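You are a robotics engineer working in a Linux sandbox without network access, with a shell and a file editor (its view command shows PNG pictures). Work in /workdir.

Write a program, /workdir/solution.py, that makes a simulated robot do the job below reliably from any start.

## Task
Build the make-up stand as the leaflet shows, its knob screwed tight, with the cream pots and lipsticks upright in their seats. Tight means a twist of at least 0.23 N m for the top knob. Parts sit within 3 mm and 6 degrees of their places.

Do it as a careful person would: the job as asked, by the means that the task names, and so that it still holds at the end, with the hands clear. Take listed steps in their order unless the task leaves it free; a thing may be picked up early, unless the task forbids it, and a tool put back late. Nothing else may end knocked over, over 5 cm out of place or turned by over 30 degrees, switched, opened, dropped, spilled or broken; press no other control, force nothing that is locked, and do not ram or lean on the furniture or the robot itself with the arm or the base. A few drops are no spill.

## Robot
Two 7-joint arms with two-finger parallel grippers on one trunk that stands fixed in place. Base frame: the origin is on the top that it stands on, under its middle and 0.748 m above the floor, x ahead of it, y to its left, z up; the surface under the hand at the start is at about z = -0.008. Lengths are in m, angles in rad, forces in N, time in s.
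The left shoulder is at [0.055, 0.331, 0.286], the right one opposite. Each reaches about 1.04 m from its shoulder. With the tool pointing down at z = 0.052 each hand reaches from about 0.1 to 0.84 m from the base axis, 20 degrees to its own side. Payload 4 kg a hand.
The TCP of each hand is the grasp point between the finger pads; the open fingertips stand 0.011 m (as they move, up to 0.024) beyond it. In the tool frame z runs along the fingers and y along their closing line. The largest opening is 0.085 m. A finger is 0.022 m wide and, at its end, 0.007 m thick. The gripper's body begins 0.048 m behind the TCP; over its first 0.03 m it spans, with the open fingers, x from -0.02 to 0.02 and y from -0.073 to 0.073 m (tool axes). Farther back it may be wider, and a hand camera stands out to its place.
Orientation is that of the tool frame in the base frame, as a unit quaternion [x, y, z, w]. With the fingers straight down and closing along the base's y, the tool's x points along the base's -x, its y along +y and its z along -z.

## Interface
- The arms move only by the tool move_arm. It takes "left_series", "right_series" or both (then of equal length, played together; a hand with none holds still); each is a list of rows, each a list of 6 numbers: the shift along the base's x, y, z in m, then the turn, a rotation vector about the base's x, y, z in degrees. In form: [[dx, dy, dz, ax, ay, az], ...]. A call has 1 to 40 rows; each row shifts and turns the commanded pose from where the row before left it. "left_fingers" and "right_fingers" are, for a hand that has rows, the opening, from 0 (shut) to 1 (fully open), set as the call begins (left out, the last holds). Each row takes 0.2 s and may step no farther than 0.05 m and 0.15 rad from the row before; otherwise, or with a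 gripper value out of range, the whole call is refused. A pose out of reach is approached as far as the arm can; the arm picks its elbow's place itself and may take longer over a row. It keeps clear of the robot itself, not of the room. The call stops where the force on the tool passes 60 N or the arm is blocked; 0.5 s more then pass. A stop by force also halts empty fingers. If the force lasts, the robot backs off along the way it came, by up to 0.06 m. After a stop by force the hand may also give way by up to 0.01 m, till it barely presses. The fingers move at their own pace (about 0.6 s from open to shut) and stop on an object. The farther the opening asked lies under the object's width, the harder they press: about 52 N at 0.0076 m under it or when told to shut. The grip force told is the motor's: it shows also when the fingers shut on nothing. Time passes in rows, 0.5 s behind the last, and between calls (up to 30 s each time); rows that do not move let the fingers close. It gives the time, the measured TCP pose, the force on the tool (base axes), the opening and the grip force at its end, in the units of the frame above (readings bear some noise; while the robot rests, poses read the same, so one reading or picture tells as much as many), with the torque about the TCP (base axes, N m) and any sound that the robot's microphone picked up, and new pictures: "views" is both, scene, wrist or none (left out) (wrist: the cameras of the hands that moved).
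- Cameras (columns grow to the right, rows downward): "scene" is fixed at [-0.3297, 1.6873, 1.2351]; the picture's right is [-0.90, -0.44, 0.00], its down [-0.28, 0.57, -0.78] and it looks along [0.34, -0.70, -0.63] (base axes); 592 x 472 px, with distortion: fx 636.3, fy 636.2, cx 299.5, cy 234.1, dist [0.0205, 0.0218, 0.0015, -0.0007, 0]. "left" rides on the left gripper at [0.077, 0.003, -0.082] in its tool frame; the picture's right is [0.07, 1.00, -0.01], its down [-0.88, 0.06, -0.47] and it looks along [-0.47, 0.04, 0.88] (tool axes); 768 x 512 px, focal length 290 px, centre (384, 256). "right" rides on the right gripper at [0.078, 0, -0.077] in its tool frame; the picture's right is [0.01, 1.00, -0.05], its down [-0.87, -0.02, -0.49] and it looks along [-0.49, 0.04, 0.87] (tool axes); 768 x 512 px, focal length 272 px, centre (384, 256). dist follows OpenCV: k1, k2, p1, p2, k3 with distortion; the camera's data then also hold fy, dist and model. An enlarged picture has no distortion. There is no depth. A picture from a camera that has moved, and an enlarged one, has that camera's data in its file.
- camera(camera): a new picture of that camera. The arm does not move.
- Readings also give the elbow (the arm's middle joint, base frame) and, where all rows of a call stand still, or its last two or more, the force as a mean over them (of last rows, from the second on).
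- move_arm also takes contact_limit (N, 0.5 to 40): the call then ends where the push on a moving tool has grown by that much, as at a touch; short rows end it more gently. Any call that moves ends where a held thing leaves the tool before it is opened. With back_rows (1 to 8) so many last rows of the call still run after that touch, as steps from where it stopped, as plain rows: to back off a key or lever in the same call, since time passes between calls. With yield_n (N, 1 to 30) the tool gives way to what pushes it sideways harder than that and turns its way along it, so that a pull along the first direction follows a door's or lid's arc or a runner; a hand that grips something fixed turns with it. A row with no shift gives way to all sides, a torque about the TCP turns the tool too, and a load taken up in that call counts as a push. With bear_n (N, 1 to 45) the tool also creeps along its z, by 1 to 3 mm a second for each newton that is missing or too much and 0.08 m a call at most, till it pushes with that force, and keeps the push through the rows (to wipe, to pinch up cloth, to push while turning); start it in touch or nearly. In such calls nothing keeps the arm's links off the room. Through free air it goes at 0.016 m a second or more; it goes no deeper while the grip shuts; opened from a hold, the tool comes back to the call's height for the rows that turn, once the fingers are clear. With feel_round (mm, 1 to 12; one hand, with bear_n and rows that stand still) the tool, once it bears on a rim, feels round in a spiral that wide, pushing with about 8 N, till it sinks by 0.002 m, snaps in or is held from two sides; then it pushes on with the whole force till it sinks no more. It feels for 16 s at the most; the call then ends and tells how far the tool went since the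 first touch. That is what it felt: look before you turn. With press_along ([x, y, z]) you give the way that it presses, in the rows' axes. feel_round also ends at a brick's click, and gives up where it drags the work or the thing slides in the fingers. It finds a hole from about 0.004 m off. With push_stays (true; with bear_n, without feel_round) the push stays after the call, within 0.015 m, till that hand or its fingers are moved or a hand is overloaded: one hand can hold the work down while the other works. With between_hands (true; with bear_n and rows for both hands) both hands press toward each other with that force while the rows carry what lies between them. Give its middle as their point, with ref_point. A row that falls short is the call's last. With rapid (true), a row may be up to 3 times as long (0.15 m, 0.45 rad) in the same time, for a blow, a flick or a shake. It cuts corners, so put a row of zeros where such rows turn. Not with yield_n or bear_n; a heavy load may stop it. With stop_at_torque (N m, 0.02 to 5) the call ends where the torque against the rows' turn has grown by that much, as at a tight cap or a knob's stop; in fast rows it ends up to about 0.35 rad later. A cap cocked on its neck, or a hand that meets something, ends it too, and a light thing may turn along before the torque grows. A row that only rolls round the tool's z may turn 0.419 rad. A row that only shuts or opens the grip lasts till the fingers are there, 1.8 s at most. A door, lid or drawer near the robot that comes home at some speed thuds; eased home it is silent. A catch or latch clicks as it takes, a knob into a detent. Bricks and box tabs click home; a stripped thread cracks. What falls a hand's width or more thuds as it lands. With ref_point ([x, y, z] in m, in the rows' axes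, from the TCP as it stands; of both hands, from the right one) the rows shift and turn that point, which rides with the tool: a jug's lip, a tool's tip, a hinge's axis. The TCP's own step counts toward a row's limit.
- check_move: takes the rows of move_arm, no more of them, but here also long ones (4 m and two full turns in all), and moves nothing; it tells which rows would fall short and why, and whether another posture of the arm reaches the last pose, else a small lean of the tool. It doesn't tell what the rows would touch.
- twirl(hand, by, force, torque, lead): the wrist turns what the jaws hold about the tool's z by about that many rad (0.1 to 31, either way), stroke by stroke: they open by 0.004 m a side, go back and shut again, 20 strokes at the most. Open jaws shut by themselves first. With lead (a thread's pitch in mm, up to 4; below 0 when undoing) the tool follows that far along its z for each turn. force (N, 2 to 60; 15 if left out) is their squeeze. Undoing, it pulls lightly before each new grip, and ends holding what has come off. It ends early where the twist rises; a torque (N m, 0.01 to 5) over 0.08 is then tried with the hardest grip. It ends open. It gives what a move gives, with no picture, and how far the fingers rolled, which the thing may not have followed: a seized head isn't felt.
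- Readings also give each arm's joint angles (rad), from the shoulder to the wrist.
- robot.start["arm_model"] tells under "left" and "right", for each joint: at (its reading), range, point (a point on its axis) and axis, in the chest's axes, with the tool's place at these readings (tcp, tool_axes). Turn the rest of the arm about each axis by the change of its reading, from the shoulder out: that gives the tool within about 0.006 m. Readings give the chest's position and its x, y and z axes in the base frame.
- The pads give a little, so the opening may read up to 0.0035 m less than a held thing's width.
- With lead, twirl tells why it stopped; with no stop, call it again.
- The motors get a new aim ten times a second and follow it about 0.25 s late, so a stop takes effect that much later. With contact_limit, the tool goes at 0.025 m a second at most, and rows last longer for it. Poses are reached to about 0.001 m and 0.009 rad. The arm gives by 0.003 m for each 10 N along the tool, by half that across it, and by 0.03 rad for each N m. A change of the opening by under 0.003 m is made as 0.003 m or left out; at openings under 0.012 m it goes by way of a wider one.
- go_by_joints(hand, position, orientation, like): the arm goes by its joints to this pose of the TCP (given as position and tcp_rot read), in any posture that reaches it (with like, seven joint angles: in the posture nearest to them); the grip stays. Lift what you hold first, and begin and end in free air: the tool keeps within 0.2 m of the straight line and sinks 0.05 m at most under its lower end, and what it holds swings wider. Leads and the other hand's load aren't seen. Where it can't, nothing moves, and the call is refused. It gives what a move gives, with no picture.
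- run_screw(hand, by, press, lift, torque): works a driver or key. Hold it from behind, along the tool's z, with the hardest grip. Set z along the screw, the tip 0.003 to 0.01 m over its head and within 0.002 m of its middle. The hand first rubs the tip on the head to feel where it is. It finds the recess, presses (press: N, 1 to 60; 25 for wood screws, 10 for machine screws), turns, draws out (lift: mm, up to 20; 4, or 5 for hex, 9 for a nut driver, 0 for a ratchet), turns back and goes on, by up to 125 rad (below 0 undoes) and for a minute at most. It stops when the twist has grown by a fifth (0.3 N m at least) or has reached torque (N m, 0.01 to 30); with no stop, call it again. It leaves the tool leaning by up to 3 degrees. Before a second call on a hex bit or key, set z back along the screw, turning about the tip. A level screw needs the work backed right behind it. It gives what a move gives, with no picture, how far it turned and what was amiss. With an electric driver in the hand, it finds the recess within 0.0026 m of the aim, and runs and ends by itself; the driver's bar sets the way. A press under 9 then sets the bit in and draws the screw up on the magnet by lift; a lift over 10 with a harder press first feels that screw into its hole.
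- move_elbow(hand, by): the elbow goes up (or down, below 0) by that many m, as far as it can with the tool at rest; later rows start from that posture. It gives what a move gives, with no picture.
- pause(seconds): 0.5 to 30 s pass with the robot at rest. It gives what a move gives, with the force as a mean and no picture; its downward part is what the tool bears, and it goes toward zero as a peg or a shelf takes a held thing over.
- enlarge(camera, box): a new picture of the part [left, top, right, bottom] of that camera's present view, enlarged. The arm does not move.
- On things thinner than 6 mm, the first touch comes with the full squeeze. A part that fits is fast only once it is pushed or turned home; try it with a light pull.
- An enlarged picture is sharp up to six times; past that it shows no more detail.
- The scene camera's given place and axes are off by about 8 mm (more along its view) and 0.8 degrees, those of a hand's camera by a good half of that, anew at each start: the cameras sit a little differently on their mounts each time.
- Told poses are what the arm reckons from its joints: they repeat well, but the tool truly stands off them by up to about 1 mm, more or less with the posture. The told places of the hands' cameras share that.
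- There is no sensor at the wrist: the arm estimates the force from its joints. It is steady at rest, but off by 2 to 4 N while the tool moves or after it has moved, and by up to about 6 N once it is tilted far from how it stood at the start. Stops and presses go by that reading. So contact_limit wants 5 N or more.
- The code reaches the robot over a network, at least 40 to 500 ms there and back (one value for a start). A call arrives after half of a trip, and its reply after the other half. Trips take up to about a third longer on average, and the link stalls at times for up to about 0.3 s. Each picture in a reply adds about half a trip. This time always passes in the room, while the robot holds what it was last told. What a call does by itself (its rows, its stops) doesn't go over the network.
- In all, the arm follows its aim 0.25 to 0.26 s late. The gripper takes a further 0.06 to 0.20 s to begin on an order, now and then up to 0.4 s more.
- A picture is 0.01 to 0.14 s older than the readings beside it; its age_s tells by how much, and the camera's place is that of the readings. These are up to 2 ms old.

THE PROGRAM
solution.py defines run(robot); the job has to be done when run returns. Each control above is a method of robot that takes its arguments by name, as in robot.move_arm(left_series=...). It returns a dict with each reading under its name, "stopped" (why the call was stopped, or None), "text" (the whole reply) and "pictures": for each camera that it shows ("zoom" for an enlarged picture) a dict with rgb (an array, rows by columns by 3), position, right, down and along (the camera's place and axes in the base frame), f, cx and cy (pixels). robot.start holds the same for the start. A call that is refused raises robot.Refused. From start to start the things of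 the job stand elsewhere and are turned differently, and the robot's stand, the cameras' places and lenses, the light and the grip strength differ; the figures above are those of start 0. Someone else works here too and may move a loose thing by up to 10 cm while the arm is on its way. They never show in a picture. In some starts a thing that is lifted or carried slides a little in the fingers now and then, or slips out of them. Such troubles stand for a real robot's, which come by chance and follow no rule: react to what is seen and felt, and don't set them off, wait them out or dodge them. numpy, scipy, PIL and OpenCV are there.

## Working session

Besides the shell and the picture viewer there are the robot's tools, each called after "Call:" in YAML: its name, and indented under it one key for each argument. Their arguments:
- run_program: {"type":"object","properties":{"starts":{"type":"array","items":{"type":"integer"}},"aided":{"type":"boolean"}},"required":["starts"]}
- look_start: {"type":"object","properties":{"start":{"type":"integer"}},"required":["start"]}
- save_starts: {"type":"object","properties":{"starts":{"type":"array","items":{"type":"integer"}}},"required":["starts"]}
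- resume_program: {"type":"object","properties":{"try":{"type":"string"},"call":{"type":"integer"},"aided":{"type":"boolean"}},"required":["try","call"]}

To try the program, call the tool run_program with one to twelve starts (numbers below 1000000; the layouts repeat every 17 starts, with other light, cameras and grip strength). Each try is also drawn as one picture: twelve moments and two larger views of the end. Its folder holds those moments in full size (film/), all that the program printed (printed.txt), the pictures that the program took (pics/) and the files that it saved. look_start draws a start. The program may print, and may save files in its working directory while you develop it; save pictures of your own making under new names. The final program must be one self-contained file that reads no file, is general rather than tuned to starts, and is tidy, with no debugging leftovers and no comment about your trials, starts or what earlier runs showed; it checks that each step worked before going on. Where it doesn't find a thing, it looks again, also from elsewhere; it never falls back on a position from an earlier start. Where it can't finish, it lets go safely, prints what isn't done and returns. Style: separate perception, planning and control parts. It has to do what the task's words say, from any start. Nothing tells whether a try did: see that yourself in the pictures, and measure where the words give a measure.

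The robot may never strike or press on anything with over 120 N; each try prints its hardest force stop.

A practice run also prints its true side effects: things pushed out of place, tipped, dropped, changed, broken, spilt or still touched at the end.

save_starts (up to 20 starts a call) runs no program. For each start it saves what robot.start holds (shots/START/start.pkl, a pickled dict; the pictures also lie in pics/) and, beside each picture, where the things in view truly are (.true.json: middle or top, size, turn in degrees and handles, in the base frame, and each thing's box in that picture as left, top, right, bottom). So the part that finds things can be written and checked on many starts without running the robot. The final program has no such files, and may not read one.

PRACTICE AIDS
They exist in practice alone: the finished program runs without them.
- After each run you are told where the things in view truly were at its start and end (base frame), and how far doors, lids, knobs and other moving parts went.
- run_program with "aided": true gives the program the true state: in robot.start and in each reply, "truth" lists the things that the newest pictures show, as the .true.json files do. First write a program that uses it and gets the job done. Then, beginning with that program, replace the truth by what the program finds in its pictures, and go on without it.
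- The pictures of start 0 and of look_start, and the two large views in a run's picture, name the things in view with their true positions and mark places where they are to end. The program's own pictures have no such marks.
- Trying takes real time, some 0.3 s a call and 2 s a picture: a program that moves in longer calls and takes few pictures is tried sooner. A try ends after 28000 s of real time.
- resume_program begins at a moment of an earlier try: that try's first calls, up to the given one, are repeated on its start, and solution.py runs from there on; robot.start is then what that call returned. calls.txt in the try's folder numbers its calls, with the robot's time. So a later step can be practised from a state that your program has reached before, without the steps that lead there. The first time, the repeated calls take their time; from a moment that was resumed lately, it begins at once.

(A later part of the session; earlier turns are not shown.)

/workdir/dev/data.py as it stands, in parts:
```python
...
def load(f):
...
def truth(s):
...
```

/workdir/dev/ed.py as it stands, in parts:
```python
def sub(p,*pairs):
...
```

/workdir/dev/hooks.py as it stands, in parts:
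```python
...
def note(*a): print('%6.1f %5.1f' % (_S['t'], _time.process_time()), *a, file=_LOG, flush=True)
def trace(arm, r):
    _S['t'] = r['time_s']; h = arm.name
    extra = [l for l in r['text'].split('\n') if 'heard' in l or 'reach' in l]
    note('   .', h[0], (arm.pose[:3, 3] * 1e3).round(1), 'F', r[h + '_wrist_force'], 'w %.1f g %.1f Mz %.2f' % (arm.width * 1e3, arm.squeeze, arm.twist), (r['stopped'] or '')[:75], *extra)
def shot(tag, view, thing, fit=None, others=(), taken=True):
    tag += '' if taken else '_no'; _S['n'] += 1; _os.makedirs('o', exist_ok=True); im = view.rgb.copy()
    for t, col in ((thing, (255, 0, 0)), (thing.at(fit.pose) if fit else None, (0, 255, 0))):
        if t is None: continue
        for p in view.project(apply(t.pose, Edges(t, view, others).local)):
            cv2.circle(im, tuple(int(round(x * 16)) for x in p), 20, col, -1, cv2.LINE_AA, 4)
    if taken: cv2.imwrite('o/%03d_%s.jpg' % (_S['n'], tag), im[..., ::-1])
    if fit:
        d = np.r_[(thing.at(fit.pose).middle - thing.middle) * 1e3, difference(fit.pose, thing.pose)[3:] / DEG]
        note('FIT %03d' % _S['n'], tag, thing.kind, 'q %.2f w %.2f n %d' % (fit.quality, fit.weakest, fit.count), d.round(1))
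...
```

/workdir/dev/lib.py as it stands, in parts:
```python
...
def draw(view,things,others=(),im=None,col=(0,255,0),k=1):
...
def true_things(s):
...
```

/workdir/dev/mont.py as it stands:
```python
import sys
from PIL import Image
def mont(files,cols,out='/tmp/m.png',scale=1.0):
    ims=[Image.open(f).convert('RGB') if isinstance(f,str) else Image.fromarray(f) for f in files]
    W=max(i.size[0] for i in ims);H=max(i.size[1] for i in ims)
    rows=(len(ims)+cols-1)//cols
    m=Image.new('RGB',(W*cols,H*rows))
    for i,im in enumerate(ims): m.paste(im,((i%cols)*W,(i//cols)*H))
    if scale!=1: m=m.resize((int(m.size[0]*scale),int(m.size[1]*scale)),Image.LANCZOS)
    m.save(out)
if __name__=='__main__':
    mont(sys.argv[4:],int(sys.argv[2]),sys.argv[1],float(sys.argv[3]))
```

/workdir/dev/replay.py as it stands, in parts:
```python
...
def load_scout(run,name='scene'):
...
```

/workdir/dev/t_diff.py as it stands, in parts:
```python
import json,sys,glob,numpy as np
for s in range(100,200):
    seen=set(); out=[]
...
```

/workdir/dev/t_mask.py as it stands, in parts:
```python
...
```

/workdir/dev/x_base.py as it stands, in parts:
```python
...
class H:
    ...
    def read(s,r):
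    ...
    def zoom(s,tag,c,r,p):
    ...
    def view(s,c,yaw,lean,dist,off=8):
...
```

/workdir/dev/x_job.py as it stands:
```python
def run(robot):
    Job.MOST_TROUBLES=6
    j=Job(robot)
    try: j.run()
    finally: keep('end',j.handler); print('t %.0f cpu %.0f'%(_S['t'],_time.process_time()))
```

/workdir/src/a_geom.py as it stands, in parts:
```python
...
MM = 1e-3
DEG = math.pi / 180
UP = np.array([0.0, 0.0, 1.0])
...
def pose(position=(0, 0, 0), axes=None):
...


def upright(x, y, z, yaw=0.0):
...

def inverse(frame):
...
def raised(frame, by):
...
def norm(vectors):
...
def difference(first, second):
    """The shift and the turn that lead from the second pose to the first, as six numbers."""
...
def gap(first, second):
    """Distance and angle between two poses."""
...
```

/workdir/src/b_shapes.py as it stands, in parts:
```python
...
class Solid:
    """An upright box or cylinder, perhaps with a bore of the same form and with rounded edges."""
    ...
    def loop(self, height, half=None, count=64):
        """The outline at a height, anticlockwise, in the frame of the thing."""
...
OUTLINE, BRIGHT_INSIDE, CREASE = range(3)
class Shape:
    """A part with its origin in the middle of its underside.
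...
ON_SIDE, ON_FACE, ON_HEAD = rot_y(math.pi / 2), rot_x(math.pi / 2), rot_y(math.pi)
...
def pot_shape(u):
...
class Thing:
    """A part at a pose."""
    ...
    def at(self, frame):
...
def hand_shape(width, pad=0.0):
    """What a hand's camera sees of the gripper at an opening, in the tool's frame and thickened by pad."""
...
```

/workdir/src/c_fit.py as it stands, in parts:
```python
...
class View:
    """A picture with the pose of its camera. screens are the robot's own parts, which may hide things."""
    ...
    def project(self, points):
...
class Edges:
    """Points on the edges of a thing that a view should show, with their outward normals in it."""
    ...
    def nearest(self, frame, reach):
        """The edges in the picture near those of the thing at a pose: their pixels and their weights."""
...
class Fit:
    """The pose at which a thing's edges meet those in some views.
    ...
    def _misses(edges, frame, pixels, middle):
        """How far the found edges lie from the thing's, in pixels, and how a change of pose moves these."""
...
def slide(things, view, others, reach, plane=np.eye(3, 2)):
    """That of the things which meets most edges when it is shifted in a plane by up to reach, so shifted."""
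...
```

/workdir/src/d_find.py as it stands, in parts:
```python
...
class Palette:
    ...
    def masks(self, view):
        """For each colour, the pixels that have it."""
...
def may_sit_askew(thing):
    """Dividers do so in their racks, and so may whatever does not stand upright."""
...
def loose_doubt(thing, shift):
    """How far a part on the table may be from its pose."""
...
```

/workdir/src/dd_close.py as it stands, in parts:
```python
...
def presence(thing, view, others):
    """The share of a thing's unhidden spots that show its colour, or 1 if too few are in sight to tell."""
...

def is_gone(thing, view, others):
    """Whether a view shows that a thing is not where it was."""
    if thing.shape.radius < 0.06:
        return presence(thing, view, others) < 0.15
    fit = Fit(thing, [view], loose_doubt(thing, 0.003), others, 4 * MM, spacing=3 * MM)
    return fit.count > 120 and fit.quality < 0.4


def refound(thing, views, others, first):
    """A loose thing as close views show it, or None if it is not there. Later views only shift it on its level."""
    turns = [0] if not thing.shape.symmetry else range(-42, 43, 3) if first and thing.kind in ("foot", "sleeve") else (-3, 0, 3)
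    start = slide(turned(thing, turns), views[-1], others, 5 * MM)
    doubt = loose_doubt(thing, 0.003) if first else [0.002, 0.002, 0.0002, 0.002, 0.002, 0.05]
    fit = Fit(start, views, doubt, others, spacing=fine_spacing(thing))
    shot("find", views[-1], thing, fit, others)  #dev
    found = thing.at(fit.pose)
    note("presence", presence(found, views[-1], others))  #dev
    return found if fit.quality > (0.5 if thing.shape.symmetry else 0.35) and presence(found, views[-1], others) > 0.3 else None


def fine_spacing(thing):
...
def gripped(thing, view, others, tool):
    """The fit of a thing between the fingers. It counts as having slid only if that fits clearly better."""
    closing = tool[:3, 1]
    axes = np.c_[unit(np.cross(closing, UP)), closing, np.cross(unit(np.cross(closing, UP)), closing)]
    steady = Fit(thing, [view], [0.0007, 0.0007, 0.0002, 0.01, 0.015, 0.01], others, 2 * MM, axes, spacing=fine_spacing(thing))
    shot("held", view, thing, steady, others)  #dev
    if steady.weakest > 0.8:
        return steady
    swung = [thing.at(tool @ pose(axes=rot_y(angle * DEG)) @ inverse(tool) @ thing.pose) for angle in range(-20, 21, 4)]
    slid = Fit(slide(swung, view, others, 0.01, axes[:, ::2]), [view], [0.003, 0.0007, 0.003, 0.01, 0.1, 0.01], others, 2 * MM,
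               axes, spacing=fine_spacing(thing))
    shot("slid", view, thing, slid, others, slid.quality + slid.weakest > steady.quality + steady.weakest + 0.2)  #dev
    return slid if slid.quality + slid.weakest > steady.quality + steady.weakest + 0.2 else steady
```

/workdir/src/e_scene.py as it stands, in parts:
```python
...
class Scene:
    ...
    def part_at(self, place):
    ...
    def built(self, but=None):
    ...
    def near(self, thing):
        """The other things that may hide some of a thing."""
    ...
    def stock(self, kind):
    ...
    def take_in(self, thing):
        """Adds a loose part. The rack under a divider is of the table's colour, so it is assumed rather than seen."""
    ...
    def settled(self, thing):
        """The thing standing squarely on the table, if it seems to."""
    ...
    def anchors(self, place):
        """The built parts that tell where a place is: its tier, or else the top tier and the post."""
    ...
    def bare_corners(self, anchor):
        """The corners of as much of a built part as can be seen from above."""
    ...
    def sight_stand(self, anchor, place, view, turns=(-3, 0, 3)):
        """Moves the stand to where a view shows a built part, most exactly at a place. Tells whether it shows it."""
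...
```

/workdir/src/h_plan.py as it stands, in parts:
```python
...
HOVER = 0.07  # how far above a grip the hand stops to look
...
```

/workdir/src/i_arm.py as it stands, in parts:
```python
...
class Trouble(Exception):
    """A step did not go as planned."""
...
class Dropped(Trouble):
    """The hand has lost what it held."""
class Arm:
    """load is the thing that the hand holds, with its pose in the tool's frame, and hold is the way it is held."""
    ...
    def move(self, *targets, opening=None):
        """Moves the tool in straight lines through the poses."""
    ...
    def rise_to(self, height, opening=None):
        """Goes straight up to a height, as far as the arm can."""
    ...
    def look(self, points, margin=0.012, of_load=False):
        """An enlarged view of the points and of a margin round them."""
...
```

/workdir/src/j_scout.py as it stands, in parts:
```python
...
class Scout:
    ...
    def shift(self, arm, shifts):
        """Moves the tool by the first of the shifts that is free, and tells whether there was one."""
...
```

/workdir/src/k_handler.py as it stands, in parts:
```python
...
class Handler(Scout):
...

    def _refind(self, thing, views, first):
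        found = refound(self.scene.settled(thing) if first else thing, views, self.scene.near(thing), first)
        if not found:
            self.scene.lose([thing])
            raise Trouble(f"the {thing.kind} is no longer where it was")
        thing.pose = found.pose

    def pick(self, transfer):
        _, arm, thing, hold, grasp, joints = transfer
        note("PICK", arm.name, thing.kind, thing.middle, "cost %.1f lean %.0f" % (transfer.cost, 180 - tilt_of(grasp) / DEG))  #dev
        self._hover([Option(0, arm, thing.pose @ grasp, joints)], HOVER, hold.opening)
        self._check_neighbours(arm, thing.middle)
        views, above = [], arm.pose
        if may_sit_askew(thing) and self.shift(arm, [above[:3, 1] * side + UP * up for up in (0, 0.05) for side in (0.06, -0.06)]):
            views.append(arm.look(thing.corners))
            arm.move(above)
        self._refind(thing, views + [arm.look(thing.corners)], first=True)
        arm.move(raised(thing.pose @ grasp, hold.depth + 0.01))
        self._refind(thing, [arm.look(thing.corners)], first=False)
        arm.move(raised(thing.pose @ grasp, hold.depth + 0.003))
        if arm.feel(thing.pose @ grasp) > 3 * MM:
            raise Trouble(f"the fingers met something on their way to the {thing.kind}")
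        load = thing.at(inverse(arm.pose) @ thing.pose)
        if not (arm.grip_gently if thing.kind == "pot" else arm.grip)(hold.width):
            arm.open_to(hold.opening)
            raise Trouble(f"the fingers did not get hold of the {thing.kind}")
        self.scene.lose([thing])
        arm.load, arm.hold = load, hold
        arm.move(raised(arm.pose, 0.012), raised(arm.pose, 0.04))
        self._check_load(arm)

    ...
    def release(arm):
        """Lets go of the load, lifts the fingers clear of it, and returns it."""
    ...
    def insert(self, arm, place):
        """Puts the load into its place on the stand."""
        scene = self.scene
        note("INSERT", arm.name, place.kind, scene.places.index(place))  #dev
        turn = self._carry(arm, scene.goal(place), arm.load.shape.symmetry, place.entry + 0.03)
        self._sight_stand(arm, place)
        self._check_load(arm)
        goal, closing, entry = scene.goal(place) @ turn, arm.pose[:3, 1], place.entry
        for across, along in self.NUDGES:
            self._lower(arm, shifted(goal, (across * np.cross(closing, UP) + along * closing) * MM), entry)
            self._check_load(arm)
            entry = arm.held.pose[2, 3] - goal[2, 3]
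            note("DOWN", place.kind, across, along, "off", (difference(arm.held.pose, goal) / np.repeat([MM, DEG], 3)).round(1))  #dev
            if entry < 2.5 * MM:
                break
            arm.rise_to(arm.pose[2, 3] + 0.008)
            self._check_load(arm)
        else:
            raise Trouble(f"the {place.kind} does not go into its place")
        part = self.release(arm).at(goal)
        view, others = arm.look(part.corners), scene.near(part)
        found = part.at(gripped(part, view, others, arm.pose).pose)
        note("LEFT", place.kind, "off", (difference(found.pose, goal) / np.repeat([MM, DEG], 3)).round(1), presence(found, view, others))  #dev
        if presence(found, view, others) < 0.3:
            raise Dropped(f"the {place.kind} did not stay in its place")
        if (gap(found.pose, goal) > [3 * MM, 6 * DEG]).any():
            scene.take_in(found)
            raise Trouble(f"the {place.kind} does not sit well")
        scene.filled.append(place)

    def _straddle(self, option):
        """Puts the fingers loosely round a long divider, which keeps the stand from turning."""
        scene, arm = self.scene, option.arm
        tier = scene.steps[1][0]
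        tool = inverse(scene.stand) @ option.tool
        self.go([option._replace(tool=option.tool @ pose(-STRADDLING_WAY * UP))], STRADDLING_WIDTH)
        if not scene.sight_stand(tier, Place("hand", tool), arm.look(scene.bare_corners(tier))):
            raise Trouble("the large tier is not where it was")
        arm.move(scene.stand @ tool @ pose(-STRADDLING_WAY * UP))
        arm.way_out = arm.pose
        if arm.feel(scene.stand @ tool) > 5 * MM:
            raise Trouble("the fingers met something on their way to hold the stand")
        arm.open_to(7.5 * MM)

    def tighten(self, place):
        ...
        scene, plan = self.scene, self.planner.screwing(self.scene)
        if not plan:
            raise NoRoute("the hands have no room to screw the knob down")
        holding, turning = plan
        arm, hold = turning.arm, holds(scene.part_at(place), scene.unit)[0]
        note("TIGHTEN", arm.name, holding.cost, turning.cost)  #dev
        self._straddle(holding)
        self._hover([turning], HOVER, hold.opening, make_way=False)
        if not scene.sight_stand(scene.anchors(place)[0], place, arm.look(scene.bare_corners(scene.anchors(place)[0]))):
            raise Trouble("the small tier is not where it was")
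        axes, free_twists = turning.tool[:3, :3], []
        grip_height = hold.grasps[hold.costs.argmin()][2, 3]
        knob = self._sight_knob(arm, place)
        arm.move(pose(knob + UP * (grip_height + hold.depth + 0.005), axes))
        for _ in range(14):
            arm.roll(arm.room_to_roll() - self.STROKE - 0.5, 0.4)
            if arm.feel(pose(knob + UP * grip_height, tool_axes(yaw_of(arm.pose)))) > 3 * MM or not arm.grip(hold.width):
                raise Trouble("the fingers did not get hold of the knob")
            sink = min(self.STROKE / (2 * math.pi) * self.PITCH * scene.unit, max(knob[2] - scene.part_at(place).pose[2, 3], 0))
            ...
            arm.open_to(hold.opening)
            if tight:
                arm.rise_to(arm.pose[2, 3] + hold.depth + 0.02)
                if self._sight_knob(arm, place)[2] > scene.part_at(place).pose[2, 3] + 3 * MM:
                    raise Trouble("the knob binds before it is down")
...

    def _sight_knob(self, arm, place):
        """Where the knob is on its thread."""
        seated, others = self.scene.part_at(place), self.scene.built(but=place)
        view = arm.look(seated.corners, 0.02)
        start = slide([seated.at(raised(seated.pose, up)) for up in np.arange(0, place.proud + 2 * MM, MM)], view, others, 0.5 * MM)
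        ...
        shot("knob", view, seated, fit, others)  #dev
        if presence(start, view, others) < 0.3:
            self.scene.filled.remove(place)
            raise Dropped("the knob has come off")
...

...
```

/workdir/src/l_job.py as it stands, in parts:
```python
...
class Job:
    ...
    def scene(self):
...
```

```bash
cd /workdir && cat > dev/t_pot.py <<'E'
from replay import *
def closeups(run,kind):
    s=load_scout(run); out=[]
    for f in sorted(glob.glob(run+'/pics/*zoom.png')):
        p=load(f)
        for t in s.scene.stock(kind):
            v=View(p)
            if norm(v.eye-t.middle)<.2 and norm(v.project(t.middle)-v.size/2)<60: out.append((f,t,v))
    return s,out
def model(u,q):
    R,H,fb,ft,z0,z1,Rb=q
    jar=Solid(R*u,0,H*u,fillet=fb*u); band=Solid(Rb*u,z0*u,z1*u)
    return Shape("teal",0,[jar],lines=[(band.loop(z*u),OUTLINE) for z in (z0,z1)])
if __name__=='__main__':
  ims=[]
  for run in ('runs/023_start4','runs/023_start11'):
    s,o=closeups(run,'pot'); u=s.scene.unit
    for q in ([21.2,38.3,2.6,0,25.5,27.5,21.2],[21.2,38.3,2.6,0,25.5,28.3,21.2],[21.2,38.3,2.6,0,25.5,28.3,21.5],[21.2,38.3,2.6,0,25.,28,21.5],[21.2,38.3,2.6,0,25.5,28,21.5],[21.2,38.3,2.6,0,26,28.5,21.5],[21.2,38.3,2,0,25.5,28,21.5],[21.1,38.1,2,0,25.5,28,21.4],[21.,38,2,0,25.5,28,21.3]):
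        r=[]
        for f,t,v in o:
            t=Thing('pot',model(u,q),upright(*t.pose[:3,3])); v.screens=[Thing('hand',hand_shape(.055,MM),v.told@inverse(s.arms[1].mount))]
            F=Fit(slide([t],v,(),.008),[v],[.005]*3+[.01]*3,spacing=.8*MM); r.append(F.quality)
        print(q,np.round(r,2),np.mean(r).round(3))
    ims+=[draw(v,[t.at(F.pose)]),v.rgb]
  mont(ims,2,scale=1)
E
python dev/t_pot.py; grep -n "def mont" -A3 dev/mont.py
```

```text
[21.2, 38.3, 2.6, 0, 25.5, 27.5, 21.2] [0.86 0.83 0.89 0.85 0.99 0.81 0.9  0.85] 0.871
[21.2, 38.3, 2.6, 0, 25.5, 28.3, 21.2] [0.98 0.97 0.98 0.99 0.99 0.88 0.98 0.99] 0.969
[21.2, 38.3, 2.6, 0, 25.5, 28.3, 21.5] [0.97 0.97 0.98 0.99 0.96 0.88 0.98 0.99] 0.964
[21.2, 38.3, 2.6, 0, 25.0, 28, 21.5] [0.98 0.97 0.98 0.99 0.95 0.89 0.99 0.99] 0.968
[21.2, 38.3, 2.6, 0, 25.5, 28, 21.5] [0.96 0.97 0.97 0.99 0.96 0.88 0.98 0.99] 0.964
[21.2, 38.3, 2.6, 0, 26, 28.5, 21.5] [0.98 0.97 0.97 0.99 0.95 0.86 0.98 0.99] 0.962
[21.2, 38.3, 2, 0, 25.5, 28, 21.5] [0.97 0.97 0.98 0.99 0.97 0.89 0.99 0.99] 0.969
[21.1, 38.1, 2, 0, 25.5, 28, 21.4] [0.97 0.97 0.99 0.99 0.96 0.89 0.99 0.98] 0.968
[21.0, 38, 2, 0, 25.5, 28, 21.3] [0.97 0.97 0.98 0.94 0.96 0.89 0.98 0.93] 0.954
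[21.2, 38.3, 2.6, 0, 25.5, 27.5, 21.2] [0.97 0.86 0.99 0.86 0.99 0.87 1.   0.99] 0.941
[21.2, 38.3, 2.6, 0, 25.5, 28.3, 21.2] [0.99 0.99 0.99 1.   0.99 0.99 0.99 0.99] 0.992
[21.2, 38.3, 2.6, 0, 25.5, 28.3, 21.5] [0.98 1.   0.99 0.99 0.99 0.99 0.99 0.99] 0.989
[21.2, 38.3, 2.6, 0, 25.0, 28, 21.5] [0.99 0.99 0.99 0.99 0.99 0.99 0.99 0.99] 0.991
[21.2, 38.3, 2.6, 0, 25.5, 28, 21.5] [0.99 0.99 0.99 0.99 0.99 0.99 0.98 0.99] 0.988
[21.2, 38.3, 2.6, 0, 26, 28.5, 21.5] [0.98 0.99 0.99 0.99 0.98 0.99 0.96 0.99] 0.983
[21.2, 38.3, 2, 0, 25.5, 28, 21.5] [1.   0.99 1.   0.99 1.   0.99 1.   1.  ] 0.995
[21.1, 38.1, 2, 0, 25.5, 28, 21.4] [0.99 0.99 0.99 0.99 0.99 1.   0.99 1.  ] 0.995
[21.0, 38, 2, 0, 25.5, 28, 21.3] [0.99 1.   1.   1.   1.   0.99 1.   0.99] 0.996
3:def mont(files,cols,out='/tmp/m.png',scale=1.0):
4-    ims=[Image.open(f).convert('RGB') if isinstance(f,str) else Image.fromarray(f) for f in files]
5-    W=max(i.size[0] for i in ims);H=max(i.size[1] for i in ims)
6-    rows=(len(ims)+cols-1)//cols
```

```bash
cd /workdir && cat > dev/t_pot2.py <<'E'
from t_pot import *
import re
data=[]
for run in ('runs/023_start4','runs/023_start11'):
    s,o=closeups(run,'pot'); u=s.scene.unit
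    arms=[l.split()[3] for l in open(run+'/log.txt') if 'PICK' in l and ' pot ' in l]
    for i in range(0,8,2):
        a=s.arms[arms[i//2]=='right']; vs=[o[i][2],o[i+1][2]]
        for v in vs: v.camera=v.told@a.correction; v.screens=[Thing('hand',hand_shape(.055,MM),v.told@inverse(a.mount))]
        data.append((u,s.scene.settled(o[i][1]),vs))
def cost(q,show=False):
    tot=[]
    for u,t,vs in data:
        t=Thing('pot',model(u,q),t.pose)
        for v in vs:
            F=Fit(t,[v],[.005]*3+[.004]*3,spacing=.8*MM); e=Edges(t.at(F.pose),v,(),.5*MM); px,w=e.nearest(F.pose,.6*MM)
            m=Fit._misses(e,F.pose,px,t.middle)[0]; tot.append([np.sum(w*np.minimum(m*m,2))/w.sum(),(F.pose[2,3]-t.pose[2,3])*1e3])
    return np.mean(tot,0)
q=np.array([21.1,38.1,2,0,25.3,28.2,21.3]); c=cost(q); print(q,c)
for st in (.3,.15):
  for rep in range(2):
    for i in (1,2,4,5,6):
        for d in (st,-st):
            p=q.copy(); p[i]+=d; cc=cost(p)
            if cc[0]<c[0]: q,c=p,cc; break
    print(q,c)
r=[]
for n in range(100,160):
    sc=true_things(n)[0]; r+=[np.array(t['size'])/sc for t in truth(n) if t['name']=='cream pot'][:1]
print(np.mean(r,0)*1e3)
E
time python dev/t_pot2.py
```

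```text
[21.1 38.1  2.   0.  25.3 28.2 21.3] [0.435 0.055]
[21.1 37.8  2.   0.  25.6 28.2 21.3] [0.36  0.519]
[21.1 37.8  2.   0.  25.6 28.2 21.3] [0.36  0.519]
[21.1  37.8   2.15  0.   25.45 28.05 21.3 ] [0.319 0.651]
[21.1  37.95  2.3   0.   25.3  27.9  21.3 ] [0.282 0.584]
[42.431 42.431 38.067]
real	0m41.230s
user	0m37.602s
sys	0m1.792s
```

```bash
cd /workdir && cat dev/ed.py dev/build.py && cat > /tmp/e.py <<'E'
import sys; sys.path.insert(0,'/workdir/dev')
from ed import sub
sub('b_shapes', (('def pot_shape','def lipstick_shape'),'''def pot_shape(u):
    jar, band = Solid(21 * u, 0, 38 * u, fillet=2.2 * u), Solid(21.2 * u, 25.3 * u, 27.9 * u)
    return Shape("teal", 0, [jar], [band], [(band.loop(height), OUTLINE) for height in (band.bottom, band.top)],
                 patch=Solid(21.2 * u, 20 * u, jar.top).corners, tipped=[ON_SIDE])


'''))
E
python /tmp/e.py; sed -n '/^def pot_shape/,/^def lipstick_shape/p' src/b_shapes.py; sed -n 1,122p src/a_geom.py | grep -E '^(def|[A-Z]+|import|from)' 
```

```text
def sub(p,*pairs):
    p='/workdir/src/'+p if '/' not in p else p
    s=open(p).read()
    for a,b in pairs:
        if isinstance(a,tuple): i=s.index(a[0]); a=s[i:s.index(a[1],i)] if a[1] else s[i:]
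        assert a in s,(p,a); s=s.replace(a,b)
    open(p,'w').write(s)
import glob,sys,re
src=''.join(open(f).read() for f in sorted(glob.glob('/workdir/src/*.py'))).rstrip('\n')+'\n'
if 'final' in sys.argv:
    src=''.join(l for l in src.splitlines(True) if not l.rstrip().endswith('#dev'))
else:
    src+=open('/workdir/dev/hooks.py').read()+''.join(open(f).read() for f in sys.argv[1:])
compile(src,'solution.py','exec'); open('/workdir/solution.py','w').write(src); print(src.count('\n'),'lines')
def pot_shape(u):
    jar = Solid(21.2 * u, 0, 38.3 * u, fillet=2.6 * u)
    return Shape("teal", 0, [jar], lines=[(jar.loop(z * u), OUTLINE) for z in (25.5, 27.5)],
                 patch=Solid(21.2 * u, 20 * u, jar.top).corners, tipped=[ON_SIDE])


def lipstick_shape(u):
Parts of this file: geometry, the kit's shapes, perception, planning, control, and the job itself.
Lengths are in m and angles in rad. A pose is a 4 x 4 matrix.
import contextlib
import copy
import functools
import itertools
import math
from collections import Counter, namedtuple
import cv2
import numpy as np
from scipy import ndimage
from scipy.optimize import least_squares, linear_sum_assignment
from scipy.spatial.transform import Rotation
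MM = 1e-3
DEG = math.pi / 180
UP = np.array([0.0, 0.0, 1.0])
def rot(vector):
def rotvec(matrix):
def rot_x(angle):
def rot_y(angle):
def rot_z(angle):
def pose(position=(0, 0, 0), axes=None):
def upright(x, y, z, yaw=0.0):
def inverse(frame):
def apply(frame, points):
def shifted(frame, by):
def raised(frame, by):
def yaw_of(frame):
def tilt_of(frame):
def wrap(angle, period=2 * math.pi):
def heading(angle):
def norm(vectors):
def unit(vectors):
def difference(first, second):
def gap(first, second):
def passes(points, eye, centre, radius):
def tool_axes(yaw, lean=0.0):Traceback (most recent call last):
  File "/tmp/e.py", line 3, in <module>
    sub('b_shapes', (('def pot_shape','def lipstick_shape'),'''def pot_shape(u):
    ~~~^^^^^^^^^^^^^^^^^^^^^^^^^^^^^^^^^^^^^^^^^^^^^^^^^^^^^^^^^^^^^^^^^^^^^^^^^
        jar, band = Solid(21 * u, 0, 38 * u, fillet=2.2 * u), Solid(21.2 * u, 25.3 * u, 27.9 * u)
        ^^^^^^^^^^^^^^^^^^^^^^^^^^^^^^^^^^^^^^^^^^^^^^^^^^^^^^^^^^^^^^^^^^^^^^^^^^^^^^^^^^^^^^^^^
    ...<3 lines>...
    
    
    '''))
    ^^^^^
  File "/workdir/dev/ed.py", line 3, in sub
    s=open(p).read()
      ~~~~^^^
FileNotFoundError: [Errno 2] No such file or directory: '/workdir/src/b_shapes'
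```

```bash
cd /workdir && cat src/g_space.py
```

```text
# =====================================================================================
# Planning: free room, postures and routes
# =====================================================================================

# The robot's camera mast, as rods of (one end, the other, radius).
MAST = [((0, 0, 0), (0, 0, 0.03), 0.053), ((-0.1, 0, 0.08), (0.045, 0, 0.08), 0.033), ((0, 0, 0.09), (-0.27, 0, 1.09), 0.028)]


class Space:
    """The room left free by what stands on the table, known or not, and by rods that stand for the robot.

    It is kept as maps of the greatest height within several distances of each spot.
    """

    STEP, UNIT = Room.STEP / 2, 0.1 * MM
    RINGS = np.array([0, 1, 2, 3, 4, 6, 8, 10, 13, 16, 20, 25, 31, 38, 46])

    def __init__(self, room, things, rods=()):
        self.level, self.rods = room.level, list(rods)
        self.maps = self._room_maps(room, room.changes).copy()
        for thing in things:
            low, patch = self._thing_maps(thing.shape, thing.pose.tobytes())
            window = self.maps[low[0]:, low[1]:][:len(patch), :patch.shape[1]]
            np.maximum(window, patch[:len(window), :window.shape[1]], out=window)

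    @classmethod
    def _spread(cls, heights):
        maps = [np.int16(heights / cls.UNIT)]
        for inner, ring in zip(cls.RINGS, cls.RINGS[1:]):
            source, more = (maps[0], ring) if ring <= 4 else (maps[-1], ring - inner)
            maps.append(cv2.dilate(source, np.uint8(np.hypot(*np.mgrid[-more:more + 1, -more:more + 1]) <= more + 0.3)))
        return cv2.merge(maps)

    @classmethod
    @functools.lru_cache(1)
    def _room_maps(cls, room, _changes):
        return cls._spread((room.heights() + np.float32(room.level)).repeat(2, 0).repeat(2, 1))

    @classmethod
    @functools.lru_cache(100)
    def _thing_maps(cls, shape, pose_bytes):
        """The first cell of a window round a thing, and the maps within it."""
        frame = np.frombuffer(pose_bytes).reshape(4, 4)
        cells = (apply(frame, shape.corners)[:, :2] - Room.CORNER) / cls.STEP
        low = np.maximum(cells.min(0).astype(int) - cls.RINGS[-1], 0)
        heights = np.full(np.ptp(cells, axis=0).astype(int) + 2 * cls.RINGS[-1] + 2, -1.0)
        for solid in shape.solids:
            corners = apply(frame, solid.corners)
            covered = np.argwhere(fill(np.zeros(heights.shape, np.uint8), (corners[:, :2] - Room.CORNER) / cls.STEP - low, 1))
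            if tilt_of(frame) < 3 * DEG:
                spots = np.c_[(covered + low) * cls.STEP + Room.CORNER, np.full(len(covered), corners[:, 2].mean())]
                covered = covered[solid.distance(apply(inverse(frame), spots)) < 0]
            np.maximum.at(heights, tuple(covered.T), corners[:, 2].max())
        return low, cls._spread(heights)

    def with_rods(self, rods):
        space = copy.copy(self)
        space.rods = self.rods + list(rods)
        return space

    def tops(self, points):
        """The greatest height within each of the rings round the points."""
        cells = np.clip(((points[..., :2] - Room.CORNER) / self.STEP).round(), 0, np.array(self.maps.shape[:2]) - 1).astype(int)
        return self.maps[cells[..., 0], cells[..., 1]] * np.float32(self.UNIT)

    def top_within(self, points, distance):
        return self.tops(points)[..., min(np.searchsorted(self.RINGS * self.STEP, distance), len(self.RINGS) - 1)]

    def clearance(self, centres, radii):
        """The least gap that each set of balls leaves."""
        above = np.maximum(np.float32(centres[..., 2:]) - self.tops(centres), 0)
        gaps = np.sqrt((above ** 2 + np.float32(np.r_[0, self.RINGS[:-1] + 0.5] * self.STEP) ** 2).min(-1))
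        for start, end, radius in self.rods:
            along, away = np.subtract(end, start), centres - start
            share = np.clip(away @ along / (along @ along), 0, 1)
            gaps = np.minimum(gaps, norm(away - share[..., None] * along) - radius)
        return (gaps - radii).min(-1)

    def hand_clearance(self, tools, balls):
        return self.clearance(balls[:, :3] @ tools[:, :3, :3].transpose(0, 2, 1) + tools[:, None, :3, 3], balls[:, 3])


def crowding(gaps, least, ample):
    """A cost that grows from nothing at an ample gap to one at the least, and is endless below that."""
    return np.where(gaps < least, np.inf, np.clip((ample - gaps) / (ample - least), 0, 1) ** 2)


class Reach:
    """Where an arm can go in a space with a hand and load that are given as balls."""

    SWIVELS = (0, 0.35, -0.35, 0.7, -0.7)
    LEAST_MARGINS = np.array([0.15, 0.06, 0.15, 0.05, 0.15, 0.06, 0.2])
    RUNG, FLOOR, CEILING = 0.04, 0.085, 0.5

    def __init__(self, kinematics, space, balls):
        self.kinematics, self.space, self.balls = kinematics, space, balls

    def _arm_clearance(self, places):
        shoulder, elbow, wrist = self.kinematics.shoulder, places[:, None, 3], places[:, None, 5]
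        upper = shoulder + np.linspace(0.5, 1, 5)[:, None] * (elbow - shoulder)
        lower = elbow + np.linspace(0.15, 1, 6)[:, None] * (wrist - elbow)
        return self.space.clearance(np.concatenate([upper, lower], axis=1), 0.068)

    def clearance(self, joints):
        tools, places, _ = self.kinematics.forward(joints)
        return np.minimum(self._arm_clearance(places), self.space.hand_clearance(tools, self.balls))

    def _strain(self, joints):
        """A cost for being near the joints' limits, a stretched elbow or wrist, or obstacles with the arm."""
        return crowding(self.kinematics.margins(joints), self.LEAST_MARGINS, self.LEAST_MARGINS + 0.25).sum(1) + \
            crowding(joints[:, 3], 0.3, 0.7) + crowding(np.abs(joints[:, 5]), 0.15, 0.4) + \
            crowding(self._arm_clearance(self.kinematics.forward(joints)[1]), 0.012, 0.04)

    def postures(self, targets, rise=0.0, least=MM):
        """The best posture for each tool pose from which the tool can also go up by rise, and its cost."""
        room = 2 * crowding(self.space.hand_clearance(targets, self.balls), least, least + 0.012)
        joints, costs = np.zeros((len(targets), 7)), np.full(len(targets), np.inf)
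        for swivel in self.SWIVELS:
            index = np.flatnonzero(room + abs(swivel) < costs)
            if not len(index):
                continue
            low, reached = self.kinematics.solve(targets[index], swivel)
            cost = room[index] + abs(swivel) + np.where(reached, self._strain(low), np.inf)
            if rise:
                high, reached = self.kinematics.follow(low, raised(targets[index], rise), 5)
                cost += np.where(reached & (np.abs(high - low).max(1) < 1.2), self._strain(high) / 2, np.inf)
            better = cost < costs[index]
            joints[index[better]], costs[index[better]] = low[better], cost[better]
        return joints, costs

    def straight(self, joints, shift, least=MM):
        """The posture after a straight move of the tool, or None if the arm cannot make it."""
        tool, joints = self.kinematics.forward(joints[None])[0], joints[None]
        least = min(least, self.clearance(joints)[0] - MM)
        for share in np.linspace(0, 1, math.ceil(norm(shift) / 0.02) + 1)[1:]:
            joints, reached = self.kinematics.follow(joints, shifted(tool, share * shift), 2)
            if not reached[0] or self.kinematics.margins(joints).min() < 0.02 or joints[0, 3] < 0.2 or \
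                    self.clearance(joints)[0] < least:
                return None
        return joints[0]

    def _ladder(self, joints):
        """The posture and those straight above it."""
        rungs = [joints]
        for _ in np.arange(self.kinematics.forward(joints[None])[0][0, 2, 3] + self.RUNG, self.CEILING, self.RUNG):
            higher = self.straight(rungs[-1], self.RUNG * UP)
            if higher is None:
                break
            rungs.append(higher)
        return rungs

    def _aloft(self, joints, least):
        """Which postures are clear of everything, even of a small part that has been moved unseen."""
        lowest = (self.kinematics.forward(joints)[0][:, 2] @ np.c_[self.balls[:, :3], np.ones(len(self.balls))].T - self.balls[:, 3])
        return (lowest.min(1) > self.space.level + self.FLOOR) & (self.clearance(joints) > least)

    def _free(self, start, end, least):
        shares = np.linspace(0, 1, int(np.abs(end - start).max() / 0.05) + 3)[:, None]
        return all(self._aloft(start + part * (end - start), least).all() for part in (shares[::4], shares))

    def route(self, start, end, detours=()):
        """Postures that lead from above start to above end by turning the joints evenly, or None."""
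        ups, downs = self._ladder(start), self._ladder(end)
        for by_way_of, least in itertools.product([[]] + [[each] for each in detours], (0.022, 0.008)):
            firsts, lasts = ([(i, rungs[i]) for i in np.flatnonzero(self._aloft(np.array(rungs), least))]
                             for rungs in (ups, downs))
            for (_, first), (_, last) in sorted(itertools.product(firsts, lasts), key=lambda pair: pair[0][0] + pair[1][0]):
                way = [first, *by_way_of, last]
                if all(self._free(one, other, least) for one, other in zip(way, way[1:])):
                    return way
        return None


def arm_rods(kinematics, joints):
    """An arm at a posture, as rods."""
    tool, places, _ = (value[0] for value in kinematics.forward(joints[None]))
    palm, camera, tips = apply(tool, [(0, 0, -0.07), (0.07, 0, -0.125), (0, 0, -0.01)])
    return [(kinematics.shoulder, places[3], 0.075), (places[3], places[5], 0.068), (places[5], palm, 0.075),
            (palm, camera, 0.055), (palm, tips, 0.05)]
```

```bash
cd /workdir && sed -i "s#p='/workdir/src/'+p if '/' not in p else p#p='/workdir/src/'+p.replace('.py','')+'.py' if '/' not in p else p#" dev/ed.py && python /tmp/e.py && cat > /tmp/e.py <<'E'
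import sys; sys.path.insert(0,'/workdir/dev')
from ed import sub
sub('dd_close', (('def is_gone','def refound'),'''def bears_out(fit, thing, view, others, least):
    """Whether a fit shows that the thing is there: by most of its edges, or by a least share of them and its colour."""
    return fit.quality > 0.8 or (fit.quality > least and presence(thing.at(fit.pose), view, others) > 0.3)


def is_gone(thing, view, others):
    """Whether a view shows that a thing is not where it was."""
    small = thing.shape.radius < 0.06
    if small and presence(thing, view, others) > 0.15:
        return False
    fit = Fit(thing, [view], loose_doubt(thing, 0.003), others, 4 * MM, spacing=2 * fine_spacing(thing))
    return fit.quality < 0.6 if small else fit.count > 120 and fit.quality < 0.4


'''),
('''    found = thing.at(fit.pose)
    note("presence", presence(found, views[-1], others))  #dev
    return found if fit.quality > (0.5 if thing.shape.symmetry else 0.35) and presence(found, views[-1], others) > 0.3 else None
''','''    return thing.at(fit.pose) if bears_out(fit, thing, views[-1], others, 0.5 if thing.shape.symmetry else 0.35) else None
'''),
(('    shot("slid"',None),'''    better = slid.quality > steady.quality - 0.02 and slid.quality + slid.weakest > steady.quality + steady.weakest + 0.2
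    shot("slid", view, thing, slid, others, better)  #dev
    return slid if better else steady


def as_left(thing, views, others):
    """A thing that has just been let go as close views show it, or None if it is not there."""
    for start in (thing, slide([thing.at(raised(thing.pose, up * MM)) for up in range(0, 25, 4)], views[0], others, 6 * MM)):
        fit = Fit(start, views, [0.001] * 3 + [0.03] * 3, others, 2.5 * MM, spacing=fine_spacing(thing))
        shot("left", views[0], thing, fit, others)  #dev
        if bears_out(fit, thing, views[0], others, 0.6 if thing.shape.symmetry else 0.45):
            return thing.at(fit.pose)
    return None


'''))
sub('k_handler',
('''    def _refind(self''','''    def _views_of(self, arm, thing):
        """A close view of a thing below the hand, and before that one from aside if it may sit askew."""
        views, above = [], arm.pose
        if may_sit_askew(thing) and self.shift(arm, [above[:3, 1] * side + UP * up for up in (0, 0.05) for side in (0.06, -0.06)]):
            views.append(arm.look(thing.corners))
            arm.move(above)
        return views + [arm.look(thing.corners)]

    def _refind(self'''),
('''        views, above = [], arm.pose
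        if may_sit_askew(thing) and self.shift(arm, [above[:3, 1] * side + UP * up for up in (0, 0.05) for side in (0.06, -0.06)]):
            views.append(arm.look(thing.corners))
            arm.move(above)
        self._refind(thing, views + [arm.look(thing.corners)], first=True)
''','''        self._refind(thing, self._views_of(arm, thing), first=True)
'''),
(('        part = self.release(arm).at(goal)','    def _straddle'),'''        part = self.release(arm).at(goal)
        others = scene.near(part)
        scene.filled.append(place)
        found = as_left(part, self._views_of(arm, part), others)
        note("LEFT", place.kind, "off", (difference((found or part).pose, goal) / np.repeat([MM, DEG], 3)).round(1))  #dev
        if not found or (gap(found.pose, goal) > [3 * MM, 6 * DEG]).any():
            scene.filled.remove(place)
            if not found:
                raise Dropped(f"the {place.kind} did not stay in its place")
            scene.take_in(found)
            raise Trouble(f"the {place.kind} does not sit well")

'''),
('''        if not scene.sight_stand(scene.anchors(place)[0], place, arm.look(scene.bare_corners(scene.anchors(place)[0]))):
            raise Trouble("the small tier is not where it was")
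''',''),
('''                arm.rise_to(arm.pose[2, 3] + hold.depth + 0.02)
                if self._sight_knob''','''                arm.rise_to(arm.pose[2, 3] + HOVER)
                if self._sight_knob'''),
('''        seated, others = self.scene.part_at(place), self.scene.built(but=place)
''','''        scene, tier = self.scene, self.scene.anchors(place)[0]
        if not scene.sight_stand(tier, place, arm.look(scene.bare_corners(tier)), range(-12, 7, 3)):
            raise Trouble("the small tier is not where it was")
        seated, others = scene.part_at(place), scene.built(but=place)
'''),
('''        if presence(start, view, others) < 0.3:
            self.scene.filled.remove(place)''','''        if not bears_out(fit, seated, view, others, 0.35):
            scene.filled.remove(place)'''))
sub('/workdir/dev/hooks.py',
("""    note('   .', h[0], (arm.pose[:3, 3] * 1e3).round(1), 'F',""","""    aim = _S.get('aim' + h); e = (arm.pose[:3, 3] - aim) * 1e3 if aim is not None else np.zeros(3)
    if r['stopped']: _S['aim' + h] = arm.pose[:3, 3].copy()
    note('   .', h[0], (arm.pose[:3, 3] * 1e3).round(1), 'e', e.round(1), 'F',"""),
("""def shot(""","""_order0 = Arm._order
def _order(self, control, **k):
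    h = self.name; aim = _S.get('aim' + h, self.pose[:3, 3])
    _S['aim' + h] = np.array(k['position']) if 'position' in k else aim + np.sum(k[h + '_series'], 0)[:3]
    return _order0(self, control, **k)
Arm._order = _order
def shot("""),
("""    if fit:
""","""    _pickle.dump(dict(told=view.told, camera=view.camera, f=view.focal, thing=(thing.kind, thing.pose), fit=fit and fit.pose, others=[(t.kind, t.pose) for t in others],
                      screens=[(t.kind, t.pose, t.shape.solids[3].frame[1, 3] if t.kind == 'hand' else 0) for t in view.screens]), open('o/%03d.pkl' % _S['n'], 'wb'))
    if fit:
"""))
E
python /tmp/e.py && cat >> dev/replay.py <<'E'
def load_shot(run,n,name='end'):
    s=load_scout(run,name); d=pickle.load(open(f'{run}/o/{n:03d}.pkl','rb')); K=s.scene.shapes
    for j in glob.glob(run+'/pics/*.json'):
        q=json.load(open(j))
        if 'position' in q and norm(np.array(q['position'])-d['told'][:3,3])<2e-4 and abs(q.get('f',d['f'])-d['f'])<.2: break
    v=View(load(j[:-4]+'png')); v.camera=d['camera']
    a=min(s.arms,key=lambda a:np.abs(d['told']@a.correction-d['camera']).max()); v.masks=a.palette.masks(v)
    v.screens=[Thing(k,hand_shape(round(2*(-y-.0035),5),MM) if k=='hand' else K[k],p) for k,p,y in d['screens']]
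    return s,v,Thing(d['thing'][0],K[d['thing'][0]],d['thing'][1]),[Thing(k,K[k],p) for k,p in d['others']],d['fit']
E
python - <<'E'
s=open('/workdir/dev/replay.py').read()
i=s.index("if __name__"); j=s.index("def load_shot")
open('/workdir/dev/replay.py','w').write('import json\n'+s[:i]+s[j:]+s[i:j])
s=open('/workdir/dev/lib.py').read()
open('/workdir/dev/lib.py','w').write(s+"\ndef shot(*a): pass\n")
E
python dev/build.py dev/x_job.py; df -h /workdir | tail -1; du -sh runs
```

```text
2397 lines
/dev/vda        252G  3.8G   78G   5% /
1.7G	runs
```

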